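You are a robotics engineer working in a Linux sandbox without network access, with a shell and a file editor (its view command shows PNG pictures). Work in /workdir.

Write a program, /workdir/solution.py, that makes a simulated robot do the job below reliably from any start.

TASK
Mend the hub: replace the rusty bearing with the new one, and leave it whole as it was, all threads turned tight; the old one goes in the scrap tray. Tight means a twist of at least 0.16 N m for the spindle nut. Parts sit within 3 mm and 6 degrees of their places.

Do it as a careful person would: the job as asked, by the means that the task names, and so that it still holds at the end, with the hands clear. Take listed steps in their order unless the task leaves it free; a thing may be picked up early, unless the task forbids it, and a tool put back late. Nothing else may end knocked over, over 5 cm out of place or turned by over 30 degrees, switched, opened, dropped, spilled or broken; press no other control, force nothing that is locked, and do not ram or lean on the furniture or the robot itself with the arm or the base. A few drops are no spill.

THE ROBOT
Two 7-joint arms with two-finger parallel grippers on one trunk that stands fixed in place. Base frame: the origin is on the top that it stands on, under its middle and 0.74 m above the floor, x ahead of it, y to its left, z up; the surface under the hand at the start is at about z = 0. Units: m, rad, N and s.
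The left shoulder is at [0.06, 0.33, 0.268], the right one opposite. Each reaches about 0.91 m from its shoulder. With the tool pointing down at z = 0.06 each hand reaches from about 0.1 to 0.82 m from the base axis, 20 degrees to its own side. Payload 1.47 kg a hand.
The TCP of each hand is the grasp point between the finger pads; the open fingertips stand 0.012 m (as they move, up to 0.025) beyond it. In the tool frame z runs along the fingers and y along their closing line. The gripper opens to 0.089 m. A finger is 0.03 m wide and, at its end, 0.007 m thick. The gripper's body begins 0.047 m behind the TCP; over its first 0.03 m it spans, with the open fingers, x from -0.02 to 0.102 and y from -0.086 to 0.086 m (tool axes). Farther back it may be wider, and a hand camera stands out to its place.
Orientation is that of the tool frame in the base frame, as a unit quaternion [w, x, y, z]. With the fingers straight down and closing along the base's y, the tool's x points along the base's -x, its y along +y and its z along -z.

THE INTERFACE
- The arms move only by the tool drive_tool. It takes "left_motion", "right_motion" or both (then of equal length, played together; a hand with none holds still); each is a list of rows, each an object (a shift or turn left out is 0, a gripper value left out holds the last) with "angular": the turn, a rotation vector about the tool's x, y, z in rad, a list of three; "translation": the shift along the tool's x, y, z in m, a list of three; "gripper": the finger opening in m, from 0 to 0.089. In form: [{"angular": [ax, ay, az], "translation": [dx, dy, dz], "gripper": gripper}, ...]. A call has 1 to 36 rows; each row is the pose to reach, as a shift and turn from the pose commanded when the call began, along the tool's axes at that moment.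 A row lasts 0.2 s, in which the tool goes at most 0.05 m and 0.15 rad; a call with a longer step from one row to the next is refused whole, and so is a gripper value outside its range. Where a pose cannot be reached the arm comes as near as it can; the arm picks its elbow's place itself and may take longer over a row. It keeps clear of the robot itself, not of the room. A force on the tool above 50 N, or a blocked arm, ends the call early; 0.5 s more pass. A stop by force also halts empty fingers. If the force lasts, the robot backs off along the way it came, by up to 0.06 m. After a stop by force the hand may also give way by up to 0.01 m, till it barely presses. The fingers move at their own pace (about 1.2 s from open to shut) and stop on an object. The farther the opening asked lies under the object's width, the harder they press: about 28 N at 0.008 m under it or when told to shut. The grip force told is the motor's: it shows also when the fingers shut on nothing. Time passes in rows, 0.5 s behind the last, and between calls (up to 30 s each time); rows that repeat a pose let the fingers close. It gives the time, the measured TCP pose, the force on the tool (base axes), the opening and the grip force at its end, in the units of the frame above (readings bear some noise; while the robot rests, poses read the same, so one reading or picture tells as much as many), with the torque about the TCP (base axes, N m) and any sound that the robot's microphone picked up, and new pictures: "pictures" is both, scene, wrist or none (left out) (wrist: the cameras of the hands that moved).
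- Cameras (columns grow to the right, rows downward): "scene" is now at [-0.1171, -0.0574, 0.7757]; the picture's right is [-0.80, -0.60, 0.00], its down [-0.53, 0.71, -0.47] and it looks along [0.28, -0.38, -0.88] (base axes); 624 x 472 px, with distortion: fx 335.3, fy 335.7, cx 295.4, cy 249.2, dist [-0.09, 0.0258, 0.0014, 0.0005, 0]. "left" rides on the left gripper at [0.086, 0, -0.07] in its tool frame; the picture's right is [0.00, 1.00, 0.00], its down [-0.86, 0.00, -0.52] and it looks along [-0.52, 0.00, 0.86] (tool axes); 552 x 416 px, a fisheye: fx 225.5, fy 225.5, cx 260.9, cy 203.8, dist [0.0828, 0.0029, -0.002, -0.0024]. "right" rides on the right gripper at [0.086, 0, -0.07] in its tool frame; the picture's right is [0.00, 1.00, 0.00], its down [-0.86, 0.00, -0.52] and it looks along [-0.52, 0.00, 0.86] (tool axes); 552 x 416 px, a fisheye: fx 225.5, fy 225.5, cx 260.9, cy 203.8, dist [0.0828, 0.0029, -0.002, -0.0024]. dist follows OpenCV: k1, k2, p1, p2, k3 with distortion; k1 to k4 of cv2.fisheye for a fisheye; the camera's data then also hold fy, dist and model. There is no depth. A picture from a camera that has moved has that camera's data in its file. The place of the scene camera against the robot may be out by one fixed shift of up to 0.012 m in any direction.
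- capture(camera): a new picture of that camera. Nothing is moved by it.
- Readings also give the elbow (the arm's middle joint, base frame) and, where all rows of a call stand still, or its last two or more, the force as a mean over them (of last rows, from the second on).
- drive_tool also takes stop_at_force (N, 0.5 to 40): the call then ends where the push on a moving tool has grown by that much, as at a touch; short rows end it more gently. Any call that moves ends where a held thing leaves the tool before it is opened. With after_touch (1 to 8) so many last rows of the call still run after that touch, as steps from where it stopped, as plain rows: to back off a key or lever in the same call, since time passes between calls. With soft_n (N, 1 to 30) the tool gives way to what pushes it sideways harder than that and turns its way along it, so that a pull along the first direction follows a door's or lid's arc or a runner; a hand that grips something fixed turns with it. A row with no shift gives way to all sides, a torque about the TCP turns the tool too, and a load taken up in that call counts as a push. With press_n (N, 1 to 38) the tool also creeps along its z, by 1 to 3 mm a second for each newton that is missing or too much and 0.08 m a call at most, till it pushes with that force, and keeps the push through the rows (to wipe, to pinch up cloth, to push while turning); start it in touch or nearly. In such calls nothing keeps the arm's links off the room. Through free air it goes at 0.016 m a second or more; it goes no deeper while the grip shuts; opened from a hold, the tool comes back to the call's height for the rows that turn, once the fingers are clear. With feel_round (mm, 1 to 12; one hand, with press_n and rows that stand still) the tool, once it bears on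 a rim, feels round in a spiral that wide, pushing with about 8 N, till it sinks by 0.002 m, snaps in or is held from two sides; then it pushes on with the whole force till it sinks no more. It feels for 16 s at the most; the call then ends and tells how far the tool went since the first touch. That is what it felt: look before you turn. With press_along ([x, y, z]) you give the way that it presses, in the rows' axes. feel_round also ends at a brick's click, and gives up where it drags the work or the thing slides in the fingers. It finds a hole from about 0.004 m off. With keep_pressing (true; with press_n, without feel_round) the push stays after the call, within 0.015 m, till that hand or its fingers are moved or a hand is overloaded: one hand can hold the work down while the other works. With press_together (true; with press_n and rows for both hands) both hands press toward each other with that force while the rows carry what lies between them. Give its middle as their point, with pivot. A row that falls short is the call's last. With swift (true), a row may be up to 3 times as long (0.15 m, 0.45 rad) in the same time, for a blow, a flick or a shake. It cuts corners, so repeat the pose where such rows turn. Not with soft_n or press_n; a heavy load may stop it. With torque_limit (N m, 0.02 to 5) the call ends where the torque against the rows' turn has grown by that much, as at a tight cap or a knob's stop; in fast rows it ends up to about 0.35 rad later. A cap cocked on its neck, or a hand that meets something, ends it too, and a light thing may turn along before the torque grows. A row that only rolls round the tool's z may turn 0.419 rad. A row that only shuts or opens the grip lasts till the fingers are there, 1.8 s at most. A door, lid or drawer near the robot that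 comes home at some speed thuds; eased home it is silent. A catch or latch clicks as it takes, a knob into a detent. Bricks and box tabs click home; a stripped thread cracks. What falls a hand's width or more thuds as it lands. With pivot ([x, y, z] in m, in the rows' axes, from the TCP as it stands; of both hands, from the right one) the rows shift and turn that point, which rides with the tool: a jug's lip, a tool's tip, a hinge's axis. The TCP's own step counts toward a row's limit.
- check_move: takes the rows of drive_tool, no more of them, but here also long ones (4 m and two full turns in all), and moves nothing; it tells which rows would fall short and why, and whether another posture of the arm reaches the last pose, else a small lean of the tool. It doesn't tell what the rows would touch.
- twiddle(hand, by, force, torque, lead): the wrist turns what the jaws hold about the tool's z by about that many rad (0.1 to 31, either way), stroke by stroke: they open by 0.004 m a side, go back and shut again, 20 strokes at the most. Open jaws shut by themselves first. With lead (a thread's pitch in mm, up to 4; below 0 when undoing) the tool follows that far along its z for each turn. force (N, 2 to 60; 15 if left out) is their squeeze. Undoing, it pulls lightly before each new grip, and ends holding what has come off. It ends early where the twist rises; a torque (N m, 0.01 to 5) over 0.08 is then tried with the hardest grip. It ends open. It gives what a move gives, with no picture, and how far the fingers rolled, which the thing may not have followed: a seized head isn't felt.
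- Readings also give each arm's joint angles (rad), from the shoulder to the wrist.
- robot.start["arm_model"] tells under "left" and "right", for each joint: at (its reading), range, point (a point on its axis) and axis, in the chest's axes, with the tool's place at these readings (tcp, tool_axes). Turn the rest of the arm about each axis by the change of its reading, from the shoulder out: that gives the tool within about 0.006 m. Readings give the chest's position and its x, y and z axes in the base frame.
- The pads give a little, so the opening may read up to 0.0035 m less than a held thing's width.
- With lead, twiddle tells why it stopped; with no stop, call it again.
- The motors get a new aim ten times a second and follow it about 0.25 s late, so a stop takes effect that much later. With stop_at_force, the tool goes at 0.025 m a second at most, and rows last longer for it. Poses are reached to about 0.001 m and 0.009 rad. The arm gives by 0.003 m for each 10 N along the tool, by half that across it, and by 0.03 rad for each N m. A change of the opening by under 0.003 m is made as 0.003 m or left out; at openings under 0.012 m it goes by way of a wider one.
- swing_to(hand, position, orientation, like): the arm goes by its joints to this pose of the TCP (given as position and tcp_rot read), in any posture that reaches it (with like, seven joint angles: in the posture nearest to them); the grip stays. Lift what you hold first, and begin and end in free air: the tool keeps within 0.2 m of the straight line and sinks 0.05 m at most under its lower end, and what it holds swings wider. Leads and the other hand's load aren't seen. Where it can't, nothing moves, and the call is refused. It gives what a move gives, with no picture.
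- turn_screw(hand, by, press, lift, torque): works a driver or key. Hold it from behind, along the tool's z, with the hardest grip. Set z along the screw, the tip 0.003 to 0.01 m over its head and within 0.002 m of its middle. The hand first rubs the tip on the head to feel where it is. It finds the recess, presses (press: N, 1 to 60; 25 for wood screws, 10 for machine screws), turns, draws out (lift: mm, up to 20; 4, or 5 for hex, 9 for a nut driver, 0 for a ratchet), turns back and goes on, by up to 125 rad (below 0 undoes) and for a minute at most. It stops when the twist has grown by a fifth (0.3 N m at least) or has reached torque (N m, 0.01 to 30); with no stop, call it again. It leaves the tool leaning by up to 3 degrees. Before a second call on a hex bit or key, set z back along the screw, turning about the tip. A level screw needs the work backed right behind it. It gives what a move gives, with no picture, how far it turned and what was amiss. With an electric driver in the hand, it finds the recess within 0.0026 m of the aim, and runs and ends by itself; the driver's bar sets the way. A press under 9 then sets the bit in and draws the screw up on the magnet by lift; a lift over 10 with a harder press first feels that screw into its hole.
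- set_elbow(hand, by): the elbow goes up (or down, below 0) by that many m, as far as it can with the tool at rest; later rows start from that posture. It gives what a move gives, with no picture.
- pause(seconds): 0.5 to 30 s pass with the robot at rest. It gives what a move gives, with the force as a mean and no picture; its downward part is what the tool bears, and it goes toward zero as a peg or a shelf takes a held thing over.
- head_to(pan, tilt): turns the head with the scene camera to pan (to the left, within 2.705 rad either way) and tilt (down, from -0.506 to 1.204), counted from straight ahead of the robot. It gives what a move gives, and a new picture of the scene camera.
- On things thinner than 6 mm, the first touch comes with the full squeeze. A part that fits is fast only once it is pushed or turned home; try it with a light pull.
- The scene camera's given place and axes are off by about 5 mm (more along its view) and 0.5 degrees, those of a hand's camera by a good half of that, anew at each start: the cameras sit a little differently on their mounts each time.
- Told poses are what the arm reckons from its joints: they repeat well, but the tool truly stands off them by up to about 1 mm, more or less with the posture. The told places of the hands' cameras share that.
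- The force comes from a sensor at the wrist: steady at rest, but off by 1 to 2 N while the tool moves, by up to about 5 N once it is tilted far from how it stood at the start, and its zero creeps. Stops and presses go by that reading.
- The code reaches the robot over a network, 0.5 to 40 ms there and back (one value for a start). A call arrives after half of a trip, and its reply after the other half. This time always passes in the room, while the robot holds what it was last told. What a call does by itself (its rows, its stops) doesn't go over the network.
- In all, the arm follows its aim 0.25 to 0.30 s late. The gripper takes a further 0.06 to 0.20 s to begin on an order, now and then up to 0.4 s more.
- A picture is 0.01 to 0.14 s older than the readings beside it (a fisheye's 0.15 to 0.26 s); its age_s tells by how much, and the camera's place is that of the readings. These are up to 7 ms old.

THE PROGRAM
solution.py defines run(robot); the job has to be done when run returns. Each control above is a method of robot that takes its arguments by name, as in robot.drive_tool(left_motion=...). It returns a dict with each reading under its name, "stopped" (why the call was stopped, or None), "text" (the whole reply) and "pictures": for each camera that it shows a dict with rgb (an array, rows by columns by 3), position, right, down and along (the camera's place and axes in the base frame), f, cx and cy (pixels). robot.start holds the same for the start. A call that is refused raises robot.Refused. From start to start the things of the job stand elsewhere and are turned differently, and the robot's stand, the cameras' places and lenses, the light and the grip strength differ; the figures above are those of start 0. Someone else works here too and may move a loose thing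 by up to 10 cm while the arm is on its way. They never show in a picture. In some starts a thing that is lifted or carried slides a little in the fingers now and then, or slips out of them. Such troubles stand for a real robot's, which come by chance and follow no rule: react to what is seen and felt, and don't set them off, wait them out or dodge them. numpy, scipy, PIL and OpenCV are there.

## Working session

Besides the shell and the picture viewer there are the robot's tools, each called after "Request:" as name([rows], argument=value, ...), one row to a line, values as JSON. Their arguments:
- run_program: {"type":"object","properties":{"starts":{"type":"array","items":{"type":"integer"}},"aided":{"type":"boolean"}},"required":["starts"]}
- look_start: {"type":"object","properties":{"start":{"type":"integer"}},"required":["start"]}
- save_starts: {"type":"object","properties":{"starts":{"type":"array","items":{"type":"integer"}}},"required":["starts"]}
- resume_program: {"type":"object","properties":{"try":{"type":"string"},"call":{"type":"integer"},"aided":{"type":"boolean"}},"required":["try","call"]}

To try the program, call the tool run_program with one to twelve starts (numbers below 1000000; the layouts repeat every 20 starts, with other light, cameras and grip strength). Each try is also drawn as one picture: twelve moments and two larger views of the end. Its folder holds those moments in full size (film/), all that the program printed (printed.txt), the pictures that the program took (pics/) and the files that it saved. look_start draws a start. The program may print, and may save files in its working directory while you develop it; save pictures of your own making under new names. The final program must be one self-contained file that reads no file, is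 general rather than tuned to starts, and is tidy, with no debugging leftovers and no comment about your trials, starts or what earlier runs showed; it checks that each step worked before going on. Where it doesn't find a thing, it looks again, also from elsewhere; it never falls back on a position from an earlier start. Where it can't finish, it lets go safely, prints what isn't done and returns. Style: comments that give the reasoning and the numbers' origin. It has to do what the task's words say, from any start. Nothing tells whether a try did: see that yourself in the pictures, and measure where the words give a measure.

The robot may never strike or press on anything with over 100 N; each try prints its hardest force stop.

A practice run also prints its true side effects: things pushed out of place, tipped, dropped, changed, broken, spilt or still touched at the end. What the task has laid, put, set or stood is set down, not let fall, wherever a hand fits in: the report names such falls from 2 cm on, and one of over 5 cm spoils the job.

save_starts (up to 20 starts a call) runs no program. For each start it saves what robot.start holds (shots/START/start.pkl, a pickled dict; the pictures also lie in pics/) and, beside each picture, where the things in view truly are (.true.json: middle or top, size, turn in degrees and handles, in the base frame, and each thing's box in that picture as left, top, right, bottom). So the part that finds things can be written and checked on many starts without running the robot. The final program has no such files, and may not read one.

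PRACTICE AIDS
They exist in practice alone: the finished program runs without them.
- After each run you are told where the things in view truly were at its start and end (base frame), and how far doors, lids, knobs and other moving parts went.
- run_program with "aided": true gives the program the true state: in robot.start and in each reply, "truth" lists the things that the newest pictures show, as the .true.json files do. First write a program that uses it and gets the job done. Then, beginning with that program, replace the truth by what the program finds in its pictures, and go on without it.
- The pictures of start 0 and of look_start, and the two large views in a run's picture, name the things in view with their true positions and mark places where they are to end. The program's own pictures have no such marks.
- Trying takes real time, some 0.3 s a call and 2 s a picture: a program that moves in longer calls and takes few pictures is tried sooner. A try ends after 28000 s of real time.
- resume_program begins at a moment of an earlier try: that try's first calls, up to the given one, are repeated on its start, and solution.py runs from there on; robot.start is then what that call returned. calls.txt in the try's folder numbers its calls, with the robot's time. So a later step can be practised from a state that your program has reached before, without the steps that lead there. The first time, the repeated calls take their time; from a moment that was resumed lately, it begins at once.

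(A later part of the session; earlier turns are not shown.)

```bash
cd /workdir; cat src/a_model.py src/e_job.py
```

```text
"""Mend the trailer hub.

The hub is stripped from the top (cap, retainer, nut, washer, outer bearing, hub body, spacer),
each part is set down on a free piece of the bench, the rusty bearing goes into the scrap tray,
the new one onto the spindle, and all parts go back in the leaflet's order.

Units are m, rad and N. A hand pose is [x, y, z, heading, lean]: the place of the TCP, the
direction of the hand's camera side, and how far the hand leans from upright toward that side.
"""
from copy import copy
from dataclasses import dataclass, replace

import cv2
import numpy as np
from scipy.sparse.csgraph import dijkstra
from scipy.spatial.transform import Rotation

UP = np.array([0.0, 0.0, 1.0])
HEADINGS = np.arange(24) * np.pi / 12


class Trouble(Exception):
    """A step did not work. Its caller may try again or in another way."""


class Lost(Trouble):
    def __init__(self, part, how='is not where it was'):
        super().__init__(f'the {part.name} {how}')
        self.part = part


class Dropped(Lost):
    def __init__(self, part):
        super().__init__(part, 'slipped from the fingers')


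# ---------------------------------------------------------------------------------------------
# The things of the job. Sizes are measured on the parts; all heights are above a part's foot.
# ---------------------------------------------------------------------------------------------

@dataclass(frozen=True)
class Part:
    name: str
    radius: float   # at its widest
    height: float
    width: float    # what the jaws close on
    tips: float     # height of the fingertips in a grip
    seat: float     # height of its foot above the bench when it is fitted
    fold: int = 0   # how many headings suit the jaws: on the nut's flats, between the studs; 0 for any

    def headings(self, spin):
        """The headings to grip it with, given one that suits."""
        return spin + np.arange(self.fold) * 2 * np.pi / self.fold if self.fold else HEADINGS

    def middle(self, tilt):
        """The height of its middle when it rests at a tilt."""
        return ((np.array(SECTIONS[self]) / 1000 - (0, self.height / 2)) @ (abs(np.sin(tilt)), -np.cos(tilt))).max()


CAP = Part('grease cap', 0.028, 0.056, 0.056, 0.008, 0.074)
RETAINER = Part('nut retainer', 0.0215, 0.013, 0.043, 0.001, 0.104)
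NUT = Part('spindle nut', 0.0185, 0.014, 0.032, 0.003, 0.101, fold=6)
WASHER = Part('washer', 0.023, 0.005, 0.046, 0.0004, 0.096)
OUTER = Part('outer bearing', 0.0215, 0.022, 0.043, 0.0135, 0.074)
BODY = Part('hub body', 0.064, 0.066, 0.056, 0.040, 0.020, fold=4)
SPACER = Part('spacer', 0.019, 0.029, 0.038, 0.012, 0.044)
# An inner bearing is a cone that can be held only by the 3.5 mm rib at its foot.
RUSTY = Part('rusty bearing', 0.0265, 0.020, 0.053, 0.0008, 0.024)
NEW = Part('new bearing', 0.0265, 0.020, 0.053, 0.0008, 0.024)
STACK = (CAP, RETAINER, NUT, WASHER, OUTER, BODY, SPACER)   # from the top down

# Half cross-sections as (radius, height) in mm, up the outside and down the bore, measured in close pictures.
# Each corner shows as a circle; corners that a picture cannot tell apart are merged.
BEARING_SECTION = ((26, 0), (26.4, 3), (21.7, 19.8), (16.1, 20), (17.5, 0))
SECTIONS = {
    CAP: ((27.8, 0), (27.9, 49.2), (25.9, 53.2), (0, 56), (0, 50), (25.5, 48), (25.5, 0)),
    RETAINER: ((21, 0), (21.2, 13), (12, 13), (19.8, 0)),
    NUT: ((15.7, 0), (15.9, 14.2), (11.6, 14.2), (12.1, 0)),
    WASHER: ((22.1, 0), (22.6, 4.6), (13.2, 4.9), (13.9, 0)),
    OUTER: ((17.7, 0), (21.4, 10), (21.4, 22), (13.3, 22), (13.9, 0)),
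    BODY: ((32.5, 0), (63.7, 20.6), (33, 21.5), (28, 24.8), (28, 53.7), (24.6, 54), (24, 65.6), (21.8, 66), (27, 0)),
    SPACER: ((18.4, 0), (18.6, 28.9), (12.8, 28.9), (13.7, 0)),
    RUSTY: BEARING_SECTION,
    NEW: BEARING_SECTION,
}
SPINDLE_SECTION = ((16, 24), (16.3, 44.3), (12.4, 44.5), (12.4, 96), (11, 110.8), (9.5, 112.8), (0, 112.8), (0, 24))
STUD_CIRCLE, STUD_RADIUS, STUD_TOP = 0.0508, 0.0049, 0.044
# The tilts in degrees at which a part can lie other than upright: on the long sides of its section.
LYING = {CAP: (90,), RETAINER: (90, 180), NUT: (90,), WASHER: (), OUTER: (72, 90, 180), BODY: (33,), SPACER: (90,),
         RUSTY: (106, 180), NEW: (106, 180)}

SPINDLE_TOP = 0.1125
PITCH = 0.00175
PLATE_HALF, PLATE_FACE, PLATE_TOP = 0.060, 0.010, 0.016     # the red plate, and its bolt heads
TRAY_HALF, TRAY_TOP, TRAY_FLOOR = 0.065, 0.030, 0.004
# The leaflet is an A3 sheet that leans back on a prop.
LEAFLET_HALF, LEAFLET_DEPTH, LEAFLET_LEAN, LEAFLET_TOP = 0.21, 0.193, 0.134, 0.265


# ---------------------------------------------------------------------------------------------
# Geometry
# ---------------------------------------------------------------------------------------------

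def wrap(angle, period=2 * np.pi):
    return (angle + period / 2) % period - period / 2


def unit(angle):
    return np.stack([np.cos(angle), np.sin(angle)], -1)


def bearing_of(vector):
    return np.arctan2(vector[..., 1], vector[..., 0])


def norm(vector):
    return np.sqrt((np.asarray(vector) ** 2).sum(-1))


def turned(xy, angle):
    c, s = np.cos(angle), np.sin(angle)
    return np.stack([c * xy[..., 0] - s * xy[..., 1], s * xy[..., 0] + c * xy[..., 1]], -1)


def ring(radius, z, count):
    xy = radius * unit(np.arange(count) * 2 * np.pi / count)
    return np.c_[xy, np.full(count, z)]


def hand_axes(heading, lean=0.0):
    """The tool's axes (as columns) for a heading and a lean; takes arrays too."""
    heading, lean = np.broadcast_arrays(heading, lean)
    c, s, cl, sl = np.cos(heading), np.sin(heading), np.cos(lean), np.sin(lean)
    return np.stack([np.stack([c * cl, s, -c * sl], -1), np.stack([s * cl, -c, -s * sl], -1),
                     np.stack([-sl, 0 * sl, -cl], -1)], -2)


def pose_of(tcp, axes):
    return np.array([*tcp, bearing_of(axes[:, 1]) + np.pi / 2, np.arcsin(-axes[2, 0])])


def rotvec(matrix):
    return Rotation.from_matrix(matrix).as_rotvec()


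def rotation(vector):
    return Rotation.from_rotvec(vector).as_matrix()


def tip_reach(opening):
    """How far the fingertips stand beyond the TCP: they swing on a 55 mm parallel linkage."""
    return 0.0124 + np.sqrt(0.055 ** 2 - (0.0355 - (0.089 - opening) / 2) ** 2) - 0.042


@dataclass(frozen=True)
class Grip:
    """How a part sits in the hand."""
    part: Part
    lean: float
    foot: tuple     # the middle of its foot, in tool axes
    opening: float  # of the jaws on the way in and out
    tilt: float = 0.0   # of the part, toward the heading; 'foot' is then the place that its middle is over

    @property
    def tips(self):
        """How high the fingertips are above the part's foot, at their lowest corner."""
        corner = np.array([0.015 * np.sign(self.lean), 0, tip_reach(self.part.width)])
        return (hand_axes(0.0, self.lean) @ (corner - self.foot))[2]

    @property
    def drop(self):
        """How high the part's foot still is when the fingers meet the bench."""
        return max(0.0, -self.tips)

    @property
    def depth(self):
        """How far the fingertips reach down past the part's top."""
        return 2 * self.part.middle(self.tilt) - self.tips

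    def leaning(self, lean):
        """The same hold with the hand at another lean."""
        tilt = self.tilt + lean - self.lean
        middle = self.foot + self.part.middle(self.tilt) * UP @ hand_axes(0.0, self.lean)
        return replace(self, lean=lean, tilt=tilt, foot=tuple(middle - self.part.middle(tilt) * UP @ hand_axes(0.0, lean)))

    def pose(self, xy, foot_z, heading):
        """The hand pose(s) that put the part's foot at xy and foot_z."""
        heading = np.asarray(heading, float)
        xy = np.broadcast_to(xy, heading.shape + (2,))
        foot = np.concatenate([xy, np.full(heading.shape + (1,), foot_z)], -1)
        tcp = foot - hand_axes(heading, self.lean) @ self.foot
        return np.concatenate([tcp, heading[..., None], np.full_like(heading, self.lean)[..., None]], -1)

    def spheres(self):
        """The held part as [x, y, z, radius] spheres in tool axes: its lower rim."""
        size = 0.012 if self.part is BODY else 0.006
        rim = ring(self.part.radius - size / 2, size, 12 if self.part is BODY else 8)
        return np.c_[rim @ hand_axes(0.0, self.lean) + self.foot, np.full(len(rim), size)]


def grip_on(part, lean=0.0, tilt=0.0):
    """The grip on a part that rests on something flat."""
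    opening = 2 * NUT.radius + 0.012 if part is NUT else part.width + (0.010 if lean and not tilt else 0.014)
    if tilt:
        # The usual place on the part's side comes 6 mm from the fingers' ends, or as near as the bench allows.
        pinch = part.middle(tilt) * UP + (part.tips + 0.004 - part.height / 2) * np.array([np.sin(tilt), 0, np.cos(tilt)])
        pinch[2] = max(pinch[2], 0.002 + 0.006 * np.cos(lean) + 0.015 * np.sin(lean))
        return Grip(part, lean, tuple([0, 0, tip_reach(part.width) - 0.006] - pinch @ hand_axes(0.0, lean)), opening, tilt)
    if not lean:
        return Grip(part, 0.0, (0.0, 0.0, tip_reach(part.width) + part.tips), opening)
    # Leaning fingers reach lowest with one corner, 15 mm from their middle. The part is set where
    # the 3 mm of pad above that corner are widest.
    from_corner = [0.0014 * (np.tan(lean) - 1 / np.tan(lean)), 0, -part.tips] @ hand_axes(0.0, lean)
    return Grip(part, lean, tuple(from_corner + [0.015, 0, tip_reach(part.width)]), opening)


# The inner bearing sits 9 cm under the spindle's end, deeper than the palm (7 cm) lets an upright
# hand go. Leaning toward the camera side lets the spindle pass the palm's thin side.
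RUSTY_GRIP = Grip(RUSTY, 0.62, (0.006, 0.0, 0.0205), 0.068)
NEW_GRIP = grip_on(NEW, 0.68)
# The washer overhangs the outer bearing, so on the spindle the rounded fingertips can go past its foot.
WASHER_GRIP = replace(grip_on(WASHER), foot=(0.0, 0.0, tip_reach(WASHER.width) - 0.0012))


def lifted(pose, rise):
    return pose + np.multiply.outer(rise, [0, 0, 1, 0, 0])


# ---------------------------------------------------------------------------------------------
# The robot's shape and kinematics
# ---------------------------------------------------------------------------------------------

# Each link as (joints before it, radius, centre line), for the right arm standing straight up.
LINKS = (
    (0, 0.048, [(0, 0, 0.03), (0, 0, 0.155)]),
    (1, 0.048, [(0, 0, 0.19), (0, 0, 0.268), (0, 0.05, 0.268)]),
    (2, 0.050, [(0, 0.08, 0.268), (0, 0.08, 0.35), (0, 0, 0.39), (0, 0, 0.48)]),
    (3, 0.048, [(0.01, 0.01, 0.52), (0.0525, 0.025, 0.561), (0.0525, -0.04, 0.561)]),
    (4, 0.046, [(0.0525, -0.07, 0.561), (-0.025, -0.06, 0.65), (-0.025, 0.005, 0.66), (-0.025, 0, 0.74)]),
    (5, 0.043, [(-0.025, 0, 0.79), (-0.025, -0.06, 0.83), (-0.025, -0.06, 0.9035)]),
    (6, 0.042, [(-0.025, -0.03, 0.9035), (-0.025, 0, 0.9035), (-0.101, 0, 0.9035), (-0.101, 0, 0.98)]),
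)
# The trunk: a drum, the plate on it, and the pole that slants back to the head.
TRUNK = np.array([(0, 0, 0.02, 0.055), (-0.14, 0, 0.78, 0.09)]
                 + [(x, 0, 0.082, 0.032) for x in np.linspace(-0.08, 0.055, 6)]
                 + [(-0.16 * t, 0, 0.09 + 0.63 * t, 0.036) for t in np.linspace(0.05, 1, 16)])
FEET, FOOT_RADIUS = np.array([(0.06, 0.33), (0.06, -0.33), (0.0, 0.0)]), 0.08  # where the robot stands
# The joint servos' stiffness (N m / rad) and the hand's own give along the tool (m / N),
# fitted to how the TCP sags under a known push.
SERVO_STIFFNESS = np.array([1500.0, 1500, 1000, 1000, 1000, 800, 800])
HAND_GIVE = 0.0003


def hand_spheres(opening):
    """The gripper and its camera as [x, y, z, radius] spheres in tool axes."""
    half, tip = opening / 2, tip_reach(opening)
    finger = [(x, half + 0.0035, tip - 0.0045, 0.0045) for x in (-0.011, 0, 0.011)]
    finger += [(x, half + 0.005, tip - 0.018, 0.008) for x in (-0.008, 0.008)]
    finger += [(0, half + 0.008, tip - 0.034, 0.015), (0, half + 0.025, tip - 0.060, 0.018),
               (0, half / 2 + 0.031, tip / 2 - 0.076, 0.018), (0, 0.028, -0.070, 0.023), (0, 0.018, -0.108, 0.036)]
    middle = [(0, 0, -0.070, 0.023), (0, 0, -0.150, 0.044), (0.088, 0, -0.078, 0.020), (0.060, 0, -0.108, 0.016)]
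    return np.array(finger + [(x, -y, z, r) for x, y, z, r in finger] + middle)


class Chain:
    """One arm's kinematics. All methods take any number of postures at once."""

    def __init__(self, model, chest):
        self.low, self.high = np.array(model['range']).T
        self.axis = np.array(model['axis'])
        self.axis /= norm(self.axis)[:, None]
        self.point = np.array(model['point']) + chest
        self.tcp = np.array(model['tcp']) + chest
        self.tool = Rotation.from_matrix(np.array(model['tool_axes']).T).as_matrix()
        # Restate the model for all joints at zero, where LINKS is measured.
        R, t = self.frames(-np.array(model['at']))
        self.axis = np.einsum('iab,ib->ia', R[:7], self.axis)
        self.point = np.einsum('iab,ib->ia', R[:7], self.point) + t[:7]
        self.tcp, self.tool = R[7] @ self.tcp + t[7], R[7] @ self.tool
        self.base = self.point[0, :2]
        self.side = np.sign(self.axis[0, 2])    # -1 for the left arm, the right one's mirror image
        spheres = []
        for link, radius, line in LINKS:
            line = np.array(line) * [1, self.side, 1]
            points = [line[0]] + [p for a, b in zip(line, line[1:])
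                                  for p in np.linspace(a, b, 1 + int(np.ceil(norm(b - a) / 0.045)))[1:]]
            spheres += [(link, *(p + [*self.base, 0]), radius) for p in points]
        spheres = np.array(spheres)
        self.link_of, self.link_spheres = spheres[:, 0].astype(int), spheres[:, 1:]

    def frames(self, q):
        """The rotation and shift of links 0 to 7."""
        cross = np.cross(np.eye(3), self.axis[:, None])
        angle = q[..., None, None]
        turn = np.eye(3) + np.sin(angle) * cross + (1 - np.cos(angle)) * (cross @ cross)
        shift = self.point - (turn @ self.point[..., None])[..., 0]
        R, t = [np.broadcast_to(np.eye(3), q.shape[:-1] + (3, 3))], [np.zeros(q.shape[:-1] + (3,))]
        for i in range(7):
            t.append(t[-1] + (R[-1] @ shift[..., i, :, None])[..., 0])
            R.append(R[-1] @ turn[..., i, :, :])
        return np.stack(R, -3), np.stack(t, -2)

    def tool_at(self, q):
        """The TCP, the tool's axes and the Jacobian."""
        R, t = self.frames(q)
        tcp = R[..., 7, :, :] @ self.tcp + t[..., 7, :]
        axis = (R[..., :7, :, :] @ self.axis[..., None])[..., 0]
        point = (R[..., :7, :, :] @ self.point[..., None])[..., 0] + t[..., :7, :]
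        jacobian = np.concatenate([np.cross(axis, tcp[..., None, :] - point), axis], -1).swapaxes(-1, -2)
        return tcp, R[..., 7, :, :] @ self.tool, jacobian

    def solve(self, q, pose, steps):
        """Go from q to the pose by least joint motion, as drive_tool does. Gives the posture and the miss."""
        axes = hand_axes(pose[..., 3], pose[..., 4])
< truncated lines 315-632 >
... - expected[:2]) < 0.007 and abs(wrap(bench.tray[2] - expected[2], np.pi / 2)) < 0.15:
                pose[:2] += bench.tray[:2] - expected[:2]
                self.set_down(arm, pose)
                arm.line(lifted(pose, 0.09))
                if not eyes.spot(eyes.look(arm), RUSTY, bench.loose[RUSTY]):
                    raise Lost(RUSTY)
        raise Trouble('the rusty bearing is not in the tray')

    # ----- on the spindle -----

    def over_spindle(self, grip, rise):
        """Bring the worker's hand over the hub. Gives the heading that it has there."""
        arm, part = self.use(self.worker), grip.part
        poses = grip.pose(self.bench.hub, part.seat, [self.home] if part is NUT else part.headings(self.studs))
        poses = arm.best(poses, rise, near=self.home, opening=grip.opening, skip=('hub',))
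        return arm.travel(lifted(poses, rise), depth=rise, opening=grip.opening, skip=('hub',))[3]

    def check_top(self, part):
        """How far the top part sits above its seat, or None if it is not there. What seems amiss is looked at
        from a second side. The pictures tell the height to 3 mm."""
        arm, rises = self.use(self.worker), []
        for turn in 0.0, 1.0, -1.0:
            if turn or not self.at_hub(arm):
                arm.travel(arm.best(overhead(self.bench.hub), 0.0, near=self.home + turn), opening=0.089)
            rise = self.eyes.rise_of(arm, part)
            if rise is not None and rise < 0.0035:
                return 0.0
            rises += [rise] * (rise is not None)
            if len(rises) > 1:
                break
        return min(rises, default=None)

    def at_hub(self, arm):
        return norm(arm.tcp[:2] - self.bench.hub) < 0.04

    def take_off(self, part):
        """Take the top part off the spindle, and hold it above."""
        arm, bench = self.worker, self.bench
        grip = {RUSTY: RUSTY_GRIP, NEW: replace(RUSTY_GRIP, part=NEW), WASHER: WASHER_GRIP}.get(part, grip_on(part))
        clear = max(self.clearing(part), 0.04)
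        self.over_spindle(grip, clear)
        # Before any mishap it is known to be seated. Every third try goes by that too, in case the pictures mislead.
        rise = (self.check_top(part) or 0.0) * bool(self.tries % 3)
        heading = self.over_spindle(grip, clear)
        if part is NUT:
            heading += wrap(bench.spin[NUT] - heading + self.sweep / 2, np.pi / 3) - self.sweep / 2
        pose = grip.pose(bench.hub, part.seat, heading)
        arm.line(lifted(pose, clear), hold=1)
        zero = arm.force
        if arm.touch(pose, rise, step=0.005, force=4):
            raise Trouble(f'the fingers met something beside the {part.name}')
        arm.close(grip)
        if part is NUT:
            pose = self.unscrew(pose, rise)
        self.draw_off(pose, zero)
        bench.fitted.remove(part)
        self.eyes.check_grip(arm)

    def draw_off(self, pose, zero):
        arm, part = self.worker, self.worker.grip.part
        weight = 6.5 if part is BODY else 1.0
        for rise, step in (0.012, 0.0015), (self.clearing(part), 0.004):
            while arm.tcp[2] < pose[2] + rise - 0.002 and arm.touch(pose, rise, step, force=weight + 4):
                start = arm.tcp[2]
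                for pull in arm.strain(pose, -1, zero):
                    if pull > FORCE_LIMIT:
                        arm.ease(pose)
                        arm.release()
                        raise Trouble(f'the {part.name} is stuck')
                    if pull < weight + 2 and arm.tcp[2] > start + 0.003:
                        break

    def stroke(self, pose, angle, **options):
        """Turn the held nut from a pose, following its thread. Gives the pose reached and whether the twist stopped it."""
        end = pose + [0, 0, PITCH * angle / (2 * np.pi), angle, 0]
        stopped = self.worker.line(end, hold=1, **options)
        if stopped:
            end = pose + (end - pose) * wrap(self.worker.pose[3] - pose[3]) / angle
        return end, stopped

    def regrip(self, pose, turn):
        """Let go of the nut, turn the hand back and grip again."""
        arm, grip = self.worker, self.worker.grip
        arm.release()
        pose = pose + [0, 0, 0, turn, 0]
        arm.line(pose, hold=1)
        arm.close(grip)
        return pose

    def unscrew(self, pose, rise):
        """Undo the nut, held at a rise over its seat's pose, till a light pull lifts it. Gives that pose, as turned."""
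        arm, seat_z, pose = self.worker, pose[2], lifted(pose, rise)
        for _ in np.arange(0, 7 * 2 * np.pi, self.sweep):
            pose, blocked = self.stroke(pose, self.sweep, torque_limit=1.0)
            if blocked:
                arm.release()
                raise Trouble('the nut does not turn')
            # The thread is about four turns long, so pulling is of no use before the third.
            if pose[2] - seat_z > 2.9 * PITCH:
                height = arm.tcp[2]
                arm.line(np.r_[pose[:2], height + 0.004, pose[3:]], hold=2)
                if arm.tcp[2] > height + 0.002:
                    return np.r_[pose[:2], seat_z, pose[3:]]
                arm.line(pose)
            pose = self.regrip(pose, -self.sweep)
        arm.release()
        raise Trouble('the nut does not come off')

    def put_on(self):
        """Fit the part that the worker holds."""
        arm, bench, part = self.worker, self.bench, self.worker.grip.part
        rise = self.clearing(part)
        heading = self.over_spindle(arm.grip, rise + 0.012)     # it may have slid down in the fingers
        if part is NUT:
            heading += self.sweep / 2
        for shift in RETRIES:
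            self.eyes.check_grip(arm)
            pose = arm.grip.pose(bench.hub + shift, part.seat, heading)
            arm.line(lifted(pose, rise), hold=1)
            zero = arm.force
            if self.slide_on(pose, zero):
                break
            arm.ease(pose)
            self.draw_off(pose, zero)
        else:
            raise Trouble(f'the {part.name} does not go onto the spindle')
        if part is NUT:
            self.screw_on(np.r_[pose[:2], arm.tcp[2] - 0.001, pose[3:]], pose[2])
        arm.release()
        bench.fitted.append(part)
        bench.spin[part] = arm.pose[3]
        arm.line(np.r_[arm.tcp[:2], pose[2] + max(rise, 0.04), arm.pose[3:]], step=0.015)

    def slide_on(self, pose, zero):
        """Lower the held part as far as it goes in the fingers. True if that is far enough."""
        arm, part, shifts = self.worker, self.worker.grip.part, 0
        # The nut comes to rest on its thread, the snap fits on their beads, the hub body on the bearing's rib.
        rest = {NUT: 0.007, RETAINER: 0.001, CAP: 0.001, BODY: 0.007}.get(part, 0.0) + 0.0025
        while arm.touch(pose, -0.005):
            above, load = arm.tcp[2] - pose[2], arm.force - zero
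            if above < rest and (above < 0.0025 or norm(load[:2]) < 1.2):
                return True
            if part.seat + above < SPINDLE_TOP - 0.004 and norm(load[:2]) >= 1.2 and shifts < 5:
                # The spindle is in the bore and pushes the part toward its axis.
                pose[:2], shifts = pose[:2] + 0.0005 * load[:2] / norm(load[:2]), shifts + 1
                continue
            if above < rest:
                return True
            if part in (NUT, RETAINER, CAP) or part.seat + above > SPINDLE_TOP - 0.002:
                return False
            if part is OUTER and part.seat + above < OUTER.seat + OUTER.height:
                return self.push_in(pose, zero)
            stalls = 0
            while stalls < 5:
                before = arm.tcp[2]
                arm.wring(pose, 5.0, 0.12 if arm.grip.lean else 0.2, spiral=0.0005 * stalls)
                if arm.tcp[2] - pose[2] < 0.0008 or (arm.tcp[2] < before - 0.001 and abs(arm.force[2] - zero[2]) < 1):
                    break
                stalls = stalls + 1 if arm.tcp[2] > before - 0.0004 else 0
            else:
                return arm.tcp[2] - pose[2] < rest
        raise Trouble(f'the {part.name} finds no seat')

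    def push_in(self, pose, zero):
        """Push the outer bearing, a sliding fit, as far in as the grip bears. The fingertips do the rest."""
        arm = self.worker
        for push in arm.strain(pose, 1, zero):
            left = arm.tcp[2] - pose[2]
            if left < 0.001 or push > 22:
                arm.ease(pose)
                return left < 0.015

    def screw_on(self, pose, seat_z):
        """Run the held nut down its thread and tighten it."""
        arm = self.worker
        zero = arm.torque[2]
        for _ in np.arange(0, 8 * 2 * np.pi, self.sweep):
            # Slow rows, as the stop comes late and the seat is stiff (1.5 N m / rad).
            end, seated = self.stroke(pose, -self.sweep, turn=0.085, torque_limit=0.12)
            pose = np.r_[end[:2], max(end[2], seat_z), end[3:]]
            if seated or arm.torque[2] - zero > 0.12:
                for _ in range(25):
                    if arm.torque[2] - zero > TWIST:
                        return
                    pose = pose - [0, 0, 0, 0.02, 0]
                    arm.line(pose, hold=2)
            back = wrap(self.home - pose[3]) + self.sweep / 2
            pose = self.regrip(pose, back - wrap(back, np.pi / 3))
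        raise Trouble('the nut does not get tight')

    def press_home(self, part):
        """Press a fitted part down with the ends of the fingers."""
        arm = self.worker
        opening, limit = PRESSES[part]
        pose = np.array([*self.bench.hub, part.seat + part.height + tip_reach(opening), self.home, 0])
        clear = max(0.012, SPINDLE_TOP + 0.006 - part.seat - part.height)
        arm.line(lifted(pose, clear + 0.015))
        arm.jaws(opening)
        arm.line(lifted(pose, clear), hold=1)
        zero, home = arm.force, False
        if arm.touch(pose, -0.004):
            for push in arm.strain(pose, 1, zero):
                # A snap fit that takes the whole force in silence, and is down, was home already.
                home = 'snap' in arm.heard or push > (limit if part in (CAP, RETAINER) else 21) and arm.tcp[2] - pose[2] < 0.0012
                if home or push > limit:
                    break
            arm.ease(pose)
        left = arm.tcp[2] - pose[2]
        arm.line(lifted(pose, clear + 0.015), step=0.015)
        if not home or abs(left) > 0.003:
            raise Trouble(f'the {part.name} is not home')

    # ----- the steps -----

    def prepare(self):
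        self.eyes.survey()
        self.choose_worker()
        self.use(self.worker)
        self.eyes.locate_hub(self.worker, self.home)
        self.studs = self.bench.spin[BODY]
        self.keep_room()

    def strip(self, part):
        if part in self.bench.fitted:
            self.take_off(part)
        else:
            self.fetch(self.worker, grip_on(part))      # it was dropped, and may be in the way
        self.park(self.worker)

    def refit(self, part):
        if part not in self.bench.fitted:
            self.fetch(self.worker, NEW_GRIP if part is NEW else grip_on(part))
            self.put_on()
        # It is on the spindle after a mishap. The close fits only need pressing; others are fitted anew unless seated.
        elif part in (NUT, RETAINER, CAP) or (self.check_top(part) or 0.0) > (0.02 if part in PRESSES else 0.0):
            self.take_off(part)
            self.put_on()
        if part in PRESSES:
            self.press_home(part)
        elif (self.check_top(part) or 0.0) > 0.005:
            raise Trouble(f'the {part.name} sits too high')

    def steps(self):
        yield 'find the hub, the new bearing and the tray', self.prepare, ()
        for part in STACK:
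            yield f'take off the {part.name}', self.strip, (part,)
        yield 'put the rusty bearing in the tray', self.scrap, ()
        for part in NEW, *reversed(STACK):
            yield f'fit the {part.name}', self.refit, (part,)

    # ----- mishaps -----

    def attempt(self, step, arguments):
        for self.tries in range(TRIES):
            try:
                if self.tries:
                    self.recover()
                return step(*arguments)
            except Trouble as trouble:
                self.note(trouble)
                if self.tries == TRIES - 1:
                    raise
                print(f'Trying again: {trouble}.')

    def note(self, trouble):
        if isinstance(trouble, Lost):
            self.lost = trouble.part
        if isinstance(trouble, Dropped):
            self.bench.fitted = [part for part in self.bench.fitted if part is not self.lost]
            self.bench.loose[self.lost] = self.active.tcp[:2]

    def back_off(self):
        """Get the hand up out of wherever it is. A part that is still on the spindle stays there."""
        arm, bench = self.active, self.bench
        if arm.grip is None and self.lost and arm.width < self.lost.width:
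            arm.jaws(self.lost.width + 0.012)
        if arm.grip and self.at_hub(arm) and arm.tcp[2] + (arm.axes @ arm.grip.foot)[2] < SPINDLE_TOP:
            bench.fitted = [part for part in bench.fitted if part is not arm.grip.part] + [arm.grip.part]
            arm.release()
        elif arm.grip and arm.grip.part in bench.fitted:
            bench.fitted.remove(arm.grip.part)
        arm.line(np.r_[arm.tcp[:2], max(arm.tcp[2], HUB_LOOK if self.at_hub(arm) else 0.11), arm.pose[3:]], step=0.01)

    def recover(self):
        """Back off, and find what was lost: on the spindle or on the bench."""
        bench, part = self.bench, self.lost
        if self.active:
            self.back_off()
        if part and norm(bench.loose[part] - bench.hub) < 0.04 and self.check_top(part) is not None:
            del bench.loose[part]
            bench.fitted.append(part)
        elif part:
            self.find(part)
        self.lost = None

    def withdraw(self):
        """Set down whatever is still held, and take the hand away."""
        arm = self.active
        for move in self.back_off, lambda: arm.grip and self.park(arm), self.let_go, self.back_off, arm.rest:
            try:
                move()
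            except (Trouble, arm.robot.Refused) as trouble:
                print(f'While withdrawing: {trouble}.')

    def let_go(self):
        """For want of a free spot, lower a held part onto whatever is under it."""
        arm = self.active
        if arm.grip and arm.touch(arm.pose, -arm.tcp[2], step=0.004):
            arm.release()


def run(robot):
    job = Job(robot)
    steps = list(job.steps())
    for done, (_, step, arguments) in enumerate(steps):
        try:
            job.attempt(step, arguments)
        except (Trouble, robot.Refused) as trouble:
            print(f'Giving up: {trouble}. Not done: ' + '; '.join(name for name, *_ in steps[done:]) + '.')
            break
    else:
        print('The hub is mended.')
    if job.active:
        job.withdraw()
```

Request:
resume_program(try="032_start111", call=376, aided=true)

```text
start 111: the program ran to its end; ended at 590 s after 0 calls; force stops 0; side effects: th hub is still touched; picture: runs/033_start111/film.png
truly, at the start (base frame, m): new bearing middle [0.218, 0.117, 0.01], turned 59.0 degrees; alloy hub body middle [0.222, 0.245, 0.053], turned -90.0 degrees; grease cap middle [0.222, 0.245, 0.102], turned -90.0 degrees; scrap tray top [0.162, -0.056, 0.004], turned -94.0 degrees; trailer hub leaflet middle [0.57, 0.35, 0.133], turned -75.0 degrees; scrap tray middle [0.162, -0.056, 0.015], turned -94.0 degrees
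truly, at the end (base frame, m): new bearing middle [0.222, 0.245, 0.034], turned 74.0 degrees; copper spacer sleeve middle [0.221, 0.245, 0.059], turned 45.0 degrees; alloy hub body middle [0.221, 0.245, 0.061], turned -180.0 degrees; small outer bearing middle [0.305, 0.347, 0.011], turned -75.0 degrees; thick spindle washer middle [0.385, 0.043, 0.003], turned -89.0 degrees; spindle nut middle [0.226, 0.363, 0.007], turned -90.0 degrees; blue nut retainer middle [0.383, 0.14, 0.007], turned -90.0 degrees; grease cap middle [0.369, 0.252, 0.028], turned -89.0 degrees; rusty bearing middle [0.162, -0.056, 0.014], turned -108.0 degrees; scrap tray top [0.162, -0.056, 0.004], turned -94.0 degrees; scrap tray middle [0.162, -0.056, 0.015], turned -94.0 degrees; trailer hub leaflet middle [0.57, 0.35, 0.133], turned -75.0 degrees
Traceback (most recent call last):
  File "solution.py", line 2187, in run
    experiment(restore(spy, pickle.loads(SAVED)) if SAVED else Job(spy), spy)
    ~~~~~~~~~~^^^^^^^^^^^^^^^^^^^^^^^^^^^^^^^^^^^^^^^^^^^^^^^^^^^^^^^^^^^^^^^
  File "solution.py", line 2202, in experiment
    pose = arm.grip.pose(hub, BODY.seat, heading); print('seat', pose)
           ^^^^^^^^^^^^^
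AttributeError: 'NoneType' object has no attribute 'pose'

calls 0 clock [] cpu 1 step None
```

```bash
cd /workdir; sed -n 312,348p src/a_model.py; sed -n 1,290p src/e_job.py
```

```text
    def solve(self, q, pose, steps):
        """Go from q to the pose by least joint motion, as drive_tool does. Gives the posture and the miss."""
        axes = hand_axes(pose[..., 3], pose[..., 4])
        for step in range(steps + 1):
            tcp, now, jacobian = self.tool_at(q)
            turn = 0.5 * np.cross(now.swapaxes(-1, -2), axes.swapaxes(-1, -2)).sum(-2)
            error = np.concatenate([pose[..., :3] - tcp, turn], -1)
            if step == steps:
                return q, norm(error[..., :3]) + 0.1 * norm((now - axes).reshape(*q.shape[:-1], 9))
            across = jacobian.swapaxes(-1, -2)
            change = (across @ np.linalg.solve(jacobian @ across + 1e-4 * np.eye(6), error[..., None]))[..., 0]
            change *= np.minimum(1, 0.5 / (np.abs(change).max(-1, keepdims=True) + 1e-9))
            q = np.clip(q + change, self.low, self.high)

    def posture(self, pose):
        """The plain elbow-up posture for a pose, and the miss. The last joint is at zero when
        the camera faces away from the arm's base."""
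        wrist = pose[..., :2] + 0.25 * np.sin(pose[..., 4:]) * unit(pose[..., 3]) - self.base
        seed = np.broadcast_to([0.0, 0.3, 0, 2.0, 0, 0.85, 0], pose.shape[:-1] + (7,)).copy()
        seed[..., 0] = self.side * bearing_of(wrist)
        seed[..., 6] = self.side * wrap(bearing_of(wrist) - pose[..., 3])
        return self.solve(seed, pose, 9)

    def spheres(self, q, hand):
        """The links' spheres and then the hand's, placed for q: centres and radii."""
        R, t = self.frames(q)
        local = np.r_[self.link_spheres[:, :3], hand[:, :3] @ self.tool.T + self.tcp]
        link = np.r_[self.link_of, np.full(len(hand), 7)]
        centres = [(R[..., i, :, :] @ local[link == i].T).swapaxes(-1, -2) + t[..., i, None, :] for i in range(8)]
        return np.concatenate(centres, -2), np.r_[self.link_spheres[:, 3], hand[:, 3]]

    def give(self, q):
        """How the tool shifts and turns for each newton that pushes it up."""
        _, axes, jacobian = self.tool_at(q)
        give = (jacobian / SERVO_STIFFNESS) @ jacobian[2]
        give[:3] += HAND_GIVE * (UP + axes[:, 2] * axes[2, 2]) / 2     # half as much across the tool
        return give


# ---------------------------------------------------------------------------------------------
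# The job
# ---------------------------------------------------------------------------------------------

LOOK_HEIGHT = 0.085     # of the fingertips for a look at a loose part: above the tallest one
HOVER = 0.008           # of a part's foot above the spindle's end
LEAN_BACK = -1.2        # as far as the hand can lean, camera up, with its palm clear of the bench
TRIES = 7               # at each step
FORCE_LIMIT = 40.0      # push fits take up to 35 N; the robot stops at 50 N
TWIST = 0.26            # the 0.16 N m asked for, and enough more to cover the sensor's noise and creep
# The jaws' opening and the most force for pressing a part home with the fingertips. At 18 mm the fingers'
# links stand straight, so the push does not spread them; above 34 N they slide off the hub body's rim.
PRESSES = {BODY: (0.043, 30.0), OUTER: (0.028, FORCE_LIMIT), RETAINER: (0.018, FORCE_LIMIT), CAP: (0.0, FORCE_LIMIT)}
# Where to try a part next when it catches on an edge of the spindle.
RETRIES = np.r_[np.zeros((2, 2)), ring(0.0013, 0, 4)[:, :2], turned(ring(0.0025, 0, 6)[:, :2], 0.4)]


def overhead(xy):
    """Poses for a look from above."""
    return np.array([[*xy, HUB_LOOK, heading, 0] for heading in HEADINGS])


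class Job:
    def __init__(self, robot):
        self.bench = Bench()
        self.arms = [Arm(robot, name, self.bench) for name in ('left', 'right')]
        self.arms[0].other, self.arms[1].other = self.arms[::-1]
        self.eyes = Eyes(robot, self.arms, self.bench)
        self.worker = self.active = None    # the arm that works on the hub, and the one now in use
        self.home = self.sweep = None       # the worker's heading over the hub, and its stroke on the nut
        self.studs = None                   # a heading between the wheel studs as they stood at first
        self.kept = {}                      # part: the spot kept free for it
        self.lanes = np.zeros((0, 4))       # spheres kept free for a leaning hand
        self.lost = None                    # a part that has to be looked for
        self.tries = 0                      # that have failed at the present step

    # ----- choosing arms, grips and places -----

    def use(self, arm):
        if arm is not self.active:
            arm.other.rest()
            self.active = arm
        return arm

    def choose_worker(self):
        """The arm with the most room at the hub, and the middle and length of its strokes on the nut."""
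        bench, choices = self.bench, []
        for arm in self.arms:
            arm.choose_rests(np.array([bench.hub, bench.tray[:2], *bench.loose.values()]))
        for arm in self.arms:
            away = bench.hub - arm.chain.base
            body = self.room_at_hub(arm, grip_on(BODY), BODY.headings(bench.plate)).max()
            nut = self.room_at_hub(arm, grip_on(NUT), HEADINGS)
            for flats in 2, 1:
                # To either side, in steps of 15 degrees: half a stroke, and up to 30 degrees to meet the flats.
                span = 2 * flats + 2
                for heading, room in zip(HEADINGS, np.min([np.roll(nut, k) for k in range(-span, span + 1)], 0)):
                    # Of equal ones: long strokes, the last joint and the reach near their middles.
                    strain = abs(wrap(heading - bearing_of(away))) + 5 * abs(norm(away) - 0.47) - 5 * flats
                    choices.append((min(room, body) - 0.001 * strain, min(room, body), arm, heading, flats * np.pi / 3))
        _, room, self.worker, self.home, self.sweep = max(choices, key=lambda choice: (choice[1] >= 0, choice[0]))
        if room < 0:
            raise Trouble('neither arm has room to work on the hub')

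    def room_at_hub(self, arm, grip, headings):
        poses = grip.pose(self.bench.hub, grip.part.seat, headings)
        return arm.rate(poses, self.clearing(grip.part), opening=grip.opening, skip=('hub',))

    @staticmethod
    def clearing(part):
        """How far a part must rise from its seat to be clear of the hub."""
        return (RETAINER.seat + RETAINER.height if part is CAP else SPINDLE_TOP) + HOVER - part.seat

    @staticmethod
    def room_on_bench(arm, grip, xy, headings=HEADINGS):
        """The room to take or leave a part at places xy, for each heading."""
        xy = np.asarray(xy)[..., None, :]
        poses = grip.pose(xy, grip.drop, np.broadcast_to(headings, xy.shape[:-2] + headings.shape))
        return arm.rate(poses, LOOK_HEIGHT - grip.tips, opening=grip.opening, skip=(grip.part,))

    def room_to_take(self, arm, grip):
        return self.room_on_bench(arm, grip, self.bench.loose[grip.part], self.bench.headings(grip.part)).max()

    def choose_spot(self, part, uses):
        """A free spot near the hub at which each (arm, grip) of 'uses' has room."""
        bench = self.bench
        span = np.arange(-0.7, 0.7, 0.016)
        xy = bench.hub + np.stack(np.meshgrid(span, span), -1).reshape(-1, 2)
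        for arm, _ in uses:
            xy = xy[np.abs(norm(xy - arm.chain.base) - 0.48) < 0.3]
        taken = np.r_[self.lanes[:, [0, 1, 3]], np.reshape([(*at, p.radius + 0.01) for p, at in self.kept.items() if p is not part], (-1, 3))]
        gap = np.minimum(bench.floor_gap(xy, skip=(part,)), (norm(xy[:, None] - taken[:, :2]) - taken[:, 2]).min(1, initial=1)) - part.radius
        xy, gap = xy[gap > 0.008], gap[gap > 0.008]
        # Costs are in metres of carrying. Free bench around a part is worth a longer way, and so is room
        # for the arm. Behind the trunk or the leaflet is far, whatever the distance.
        way = np.dstack([np.linspace(bench.hub, xy, 12, axis=1), np.full((len(xy), 12), 0.05)])
        detour = 0.5 * (bench.leaflet_gap(way).min(1) < 0.02) + 1.0 * (xy[:, 0] < -0.08)
        cost = norm(xy - bench.hub) + 4 * np.maximum(0.04 - gap, 0) + detour
        best, best_cost = None, np.inf
        for batch in np.array_split(np.argsort(cost), 1 + len(xy) // 24):
            if not len(batch) or cost[batch[0]] > best_cost - 0.02:
                break
            room = np.full(len(batch), 0.012)
            for arm, grip in uses:
                if (room > 0).any():
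                    # The second best heading counts, so that the part may end a little off the spot.
                    rooms = self.room_on_bench(arm, grip, xy[batch[room > 0]], HEADINGS[::2])
                    room[room > 0] = np.minimum(room[room > 0], np.sort(rooms, -1)[:, -2])
            total = np.where(room > 0.001, cost[batch] + 20 * (0.012 - room), np.inf)
            if total.min() < best_cost:
                best, best_cost = xy[batch[total.argmin()]], total.min()
        if best is None:
            raise Trouble(f'there is no free spot for the {part.name}')
        return best

    def ways_to_take(self, part):
        """The arms and grips that have room at a loose part, the best first. An upright hand is best for an
        upright part; a tipped one is righted the better, the farther the hand can lean back afterwards."""
        ways, tilt = [], self.bench.tipped.get(part, 0.0)
        for arm in self.arms:
            for lean in (0.0, 0.35, NEW_GRIP.lean):
                grip = grip_on(part, lean, tilt)
                room, handicap = self.room_to_take(arm, grip), (bool(lean) != bool(tilt)) + (arm is not self.worker)
                ways.append((min(room, 0.008) - 0.002 * handicap, room, arm, grip))
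        return [(arm, grip) for _, room, arm, grip in sorted(ways, key=lambda way: -way[0]) if room >= 0]

    def keep_room(self):
        """Before the bench fills up, keep free what the exchange of the bearings and the hub body need."""
        bench, arm = self.bench, self.worker
        fitted, bench.fitted = bench.fitted, []
        try:
            self.keep_lane(NEW_GRIP, bench.hub, NEW.seat, self.room_at_hub(arm, NEW_GRIP, HEADINGS))
            room = self.room_on_bench(arm, NEW_GRIP, bench.loose[NEW])
            self.keep_lane(NEW_GRIP, bench.loose[NEW], 0.0, room)
            uses = [(arm.other, grip_on(RUSTY))] * (not self.tray_poses(arm, RUSTY_GRIP)[1].max() > 0)
            if room.max() < 0.002:
                uses += self.ways_to_take(NEW)[:1]
            if uses:
                spot = self.kept[NEW] = self.choose_spot(NEW, [(arm, NEW_GRIP)] + uses)
                self.keep_lane(NEW_GRIP, spot, 0.0, self.room_on_bench(arm, NEW_GRIP, spot))
        finally:
            bench.fitted = fitted
        self.kept[BODY] = self.choose_spot(BODY, [(arm, grip_on(BODY))])

    def keep_lane(self, grip, xy, foot_z, rooms):
        pose = grip.pose(xy, foot_z, HEADINGS[(rooms + 0.1 * (np.roll(rooms, 1) + np.roll(rooms, -1)).clip(-0.01)).argmax()])
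        hand = hand_spheres(grip.opening)
        hand = np.c_[hand[:, :3] @ hand_axes(pose[3], pose[4]).T + pose[:3], hand[:, 3]]
        self.lanes = np.r_[self.lanes, hand[hand[:, 2] - hand[:, 3] < BODY.height + 0.01]]

    # ----- on the bench -----

    def find(self, part):
        """Look for a loose part from above its last place, and then wherever the head sees something unknown."""
        bench, last, best = self.bench, self.bench.loose[part], 0.0

        def places():
            yield last
            self.active.rest()
            yield from self.eyes.strays(self.eyes.sweep(), last, 0.5, 2 * part.radius, skip=(part,))
        for xy in places():
            arm = next((arm for arm in (self.worker, self.worker.other) if arm.rate(overhead(xy), 0.0).max() > 0), None)
            if arm:
                self.use(arm).travel(arm.best(overhead(xy), 0.0), opening=0.089)
                best = max(best, self.eyes.spot(self.eyes.look(arm), part, xy, max(best, SEEN)))
            if best > SURE:
                return
        if not best:
            raise Lost(part, 'is not to be found')

    def pick(self, arm, grip):
        """Look at a loose part from close by, and take it if it lies as expected. Gives whether it was taken."""
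        part, bench, eyes = grip.part, self.bench, self.eyes
        expected, rise, free = bench.loose[part], LOOK_HEIGHT - grip.tips, dict(opening=grip.opening, skip=(part,))
        poses = self.use(arm).best(grip.pose(expected, 0.0, bench.headings(part)), rise, **free)
        heading = arm.travel(lifted(poses, rise), depth=rise, **free)[3]
        view = eyes.look(arm)
        if not eyes.spot(view, part, expected):
            raise Lost(part)
        xy, turn = bench.loose[part], min(wrap(bench.headings(part) - heading), key=abs)
        eyes.review(view, xy, skip=(part,))
        if arm.name not in eyes.sightings and part not in bench.tipped:
            bench.loose[part], _ = eyes.study(arm, Shape([part]), xy, LOOK_HEIGHT + 0.025, heading)
            return False
        pose = grip.pose(xy, bench.floor(xy), heading + turn)
        if (norm(xy - expected) > 0.008 or abs(turn) > 0.15 or bench.tipped.get(part, 0.0) != grip.tilt
                or arm.rate(pose, rise, **free) < -0.003):
            return False
        arm.line(lifted(pose, grip.depth + 0.006), hold=1)
        if arm.touch(pose, 0.005, step=0.004, force=3):
            raise Trouble(f'the fingers met something beside the {part.name}')
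        # On a thin part the told height is not enough: feel for the bench. The tips reach farther as they close.
        if grip.tips < 0.0015 and arm.touch(pose, -0.008, step=0.001, force=2):
            pose[2] = arm.tcp[2] + grip.tips + (tip_reach(part.width) - tip_reach(arm.width)) * np.cos(grip.lean)
        arm.line(pose, step=0.004, hold=1)
        # The jaws centre the part between them; across them it stays where it was seen.
        off = np.r_[xy - (arm.tcp + arm.axes @ grip.foot)[:2], 0] @ arm.axes * [1, 0, 1]
        arm.close(replace(grip, foot=tuple(grip.foot + off)))
        del bench.loose[part]
        bench.tipped.pop(part, None)
        arm.line(lifted(pose, 0.02), step=0.01)
        if grip.tilt:
            arm.line(lifted(pose, LOOK_HEIGHT))
            arm.grip = arm.grip.leaning(max(grip.lean - grip.tilt, LEAN_BACK))
        return True

    def fetch(self, arm, grip):
        """Get a part into a grip. If it lies tipped, or that grip has no room there, it first goes to a free spot."""
        part = grip.part
        for _ in range(12):
            for holder in self.arms:
                if holder.grip:
                    self.park(holder, then=(arm, grip))
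            direct = part not in self.bench.tipped and self.room_to_take(arm, grip) > 0.001
            ways = [(arm, grip)] if direct else self.ways_to_take(part)
            if not ways:
                raise Lost(part, 'lies where no hand has room')
            if self.pick(*ways[0]) and ways[0] == (arm, grip):
                return
        raise Trouble(f'the {part.name} does not stay as it is seen')

    def set_down(self, arm, pose):
        """Lower the held part from 15 mm above a pose till it stands, let go and lift the hand off."""
        grip, part = arm.grip, arm.grip.part
        arm.line(lifted(pose, 0.015), step=0.01, hold=1)
        if not arm.touch(pose, -0.012, step=0.0015):
            raise Trouble(f'the {part.name} finds nothing to stand on')
        self.bench.loose[part], self.bench.spin[part] = (arm.tcp + arm.axes @ grip.foot)[:2], pose[3]
        arm.release()
        arm.line(lifted(pose, grip.depth + 0.012), step=0.02)

    def park(self, arm, then=None):
        """Set the held part down on a free spot, where the (arm, grip) 'then' can take it again."""
        grip, part, bench = arm.grip, arm.grip.part, self.bench
        uses = [(self.use(arm), grip)] + [then] * bool(then)
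        spot = self.kept.get(NEW if part is RUSTY else part)
        for _ in range(3):
            if (spot is None or bench.floor_gap(spot) < part.radius
                    or min(self.room_on_bench(*use, spot).max() for use in uses) < 0.002):
                spot = self.choose_spot(NEW if part is RUSTY else part, uses)
            poses = arm.best(grip.pose(spot, grip.drop, HEADINGS), LOOK_HEIGHT, opening=grip.opening)
            pose = lifted(arm.travel(lifted(poses, 0.04), depth=0.04, opening=grip.opening), -0.04)
            self.eyes.review(self.eyes.look(arm), spot)
            if bench.floor_gap(spot) > part.radius and arm.rate(pose, 0.04, opening=grip.opening) > -0.003:
                return self.set_down(arm, pose)
        raise Trouble(f'no spot stays free for the {part.name}')

    # ----- the scrap tray -----

    def tray_poses(self, arm, grip):
        """Poses that hold a part just over the tray's floor, and their room. A part held upright may also
        go in a little tilted, which shifts the wrist by up to 8 cm when the tray is too near or too far."""
        tray, poses = self.bench.tray, []
        for tilt in (0.0,) if grip.lean else (0.0, 0.16, 0.32):
            tilted = replace(grip, lean=grip.lean + tilt)
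            foot_z = TRAY_FLOOR + max(tilted.drop, grip.part.radius * np.sin(tilt))
            for shift in (0.0, 0.018) if grip.lean else (0.0,):
                # A leaning hand has its camera low in front, so it may stand off toward that side.
                poses.append(tilted.pose(tray[:2] + shift * unit(HEADINGS + tray[2]), foot_z, HEADINGS + tray[2]))
        poses = np.concatenate(poses)
        return poses, arm.rate(poses, 0.06, opening=grip.opening, skip=(grip.part,)) - 0.01 * (poses[:, 4] - grip.lean)

    def scrap(self):
        """Bring the rusty bearing from the spindle into the tray, by way of the bench if need be."""
        bench, eyes = self.bench, self.eyes
        if RUSTY in bench.fitted:
            self.take_off(RUSTY)
        for _ in range(5):
            if RUSTY in bench.loose and square_gap(bench.loose[RUSTY], bench.tray[:2], bench.tray[2]) < TRAY_HALF - 0.015:
                return
            arm = next((arm for arm in self.arms if arm.grip), None)
            if arm is None or arm.grip.lean < -0.3 or self.tray_poses(arm, arm.grip)[1].max() < 0:
                arm = max(self.arms, key=lambda arm: self.tray_poses(arm, grip_on(RUSTY))[1].max())
                self.fetch(arm, grip_on(RUSTY))
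            poses, room = self.tray_poses(arm, arm.grip)
            if room.max() < 0:
                raise Trouble('no hand has room in the tray')
            poses, expected = poses[np.argsort(-room)[:3]][np.sort(-room)[:3] <= 0], bench.tray
            pose = lifted(arm.travel(lifted(poses, 0.09), depth=0.09, opening=arm.grip.opening), -0.09)
            if not eyes.spot_tray(eyes.look(arm)):
                eyes.survey_tray(eyes.sweep())
            if norm(bench.tray[:2] - expected[:2]) < 0.007 and abs(wrap(bench.tray[2] - expected[2], np.pi / 2)) < 0.15:
                pose[:2] += bench.tray[:2] - expected[:2]
                self.set_down(arm, pose)
                arm.line(lifted(pose, 0.09))
                if not eyes.spot(eyes.look(arm), RUSTY, bench.loose[RUSTY]):
                    raise Lost(RUSTY)
        raise Trouble('the rusty bearing is not in the tray')
```

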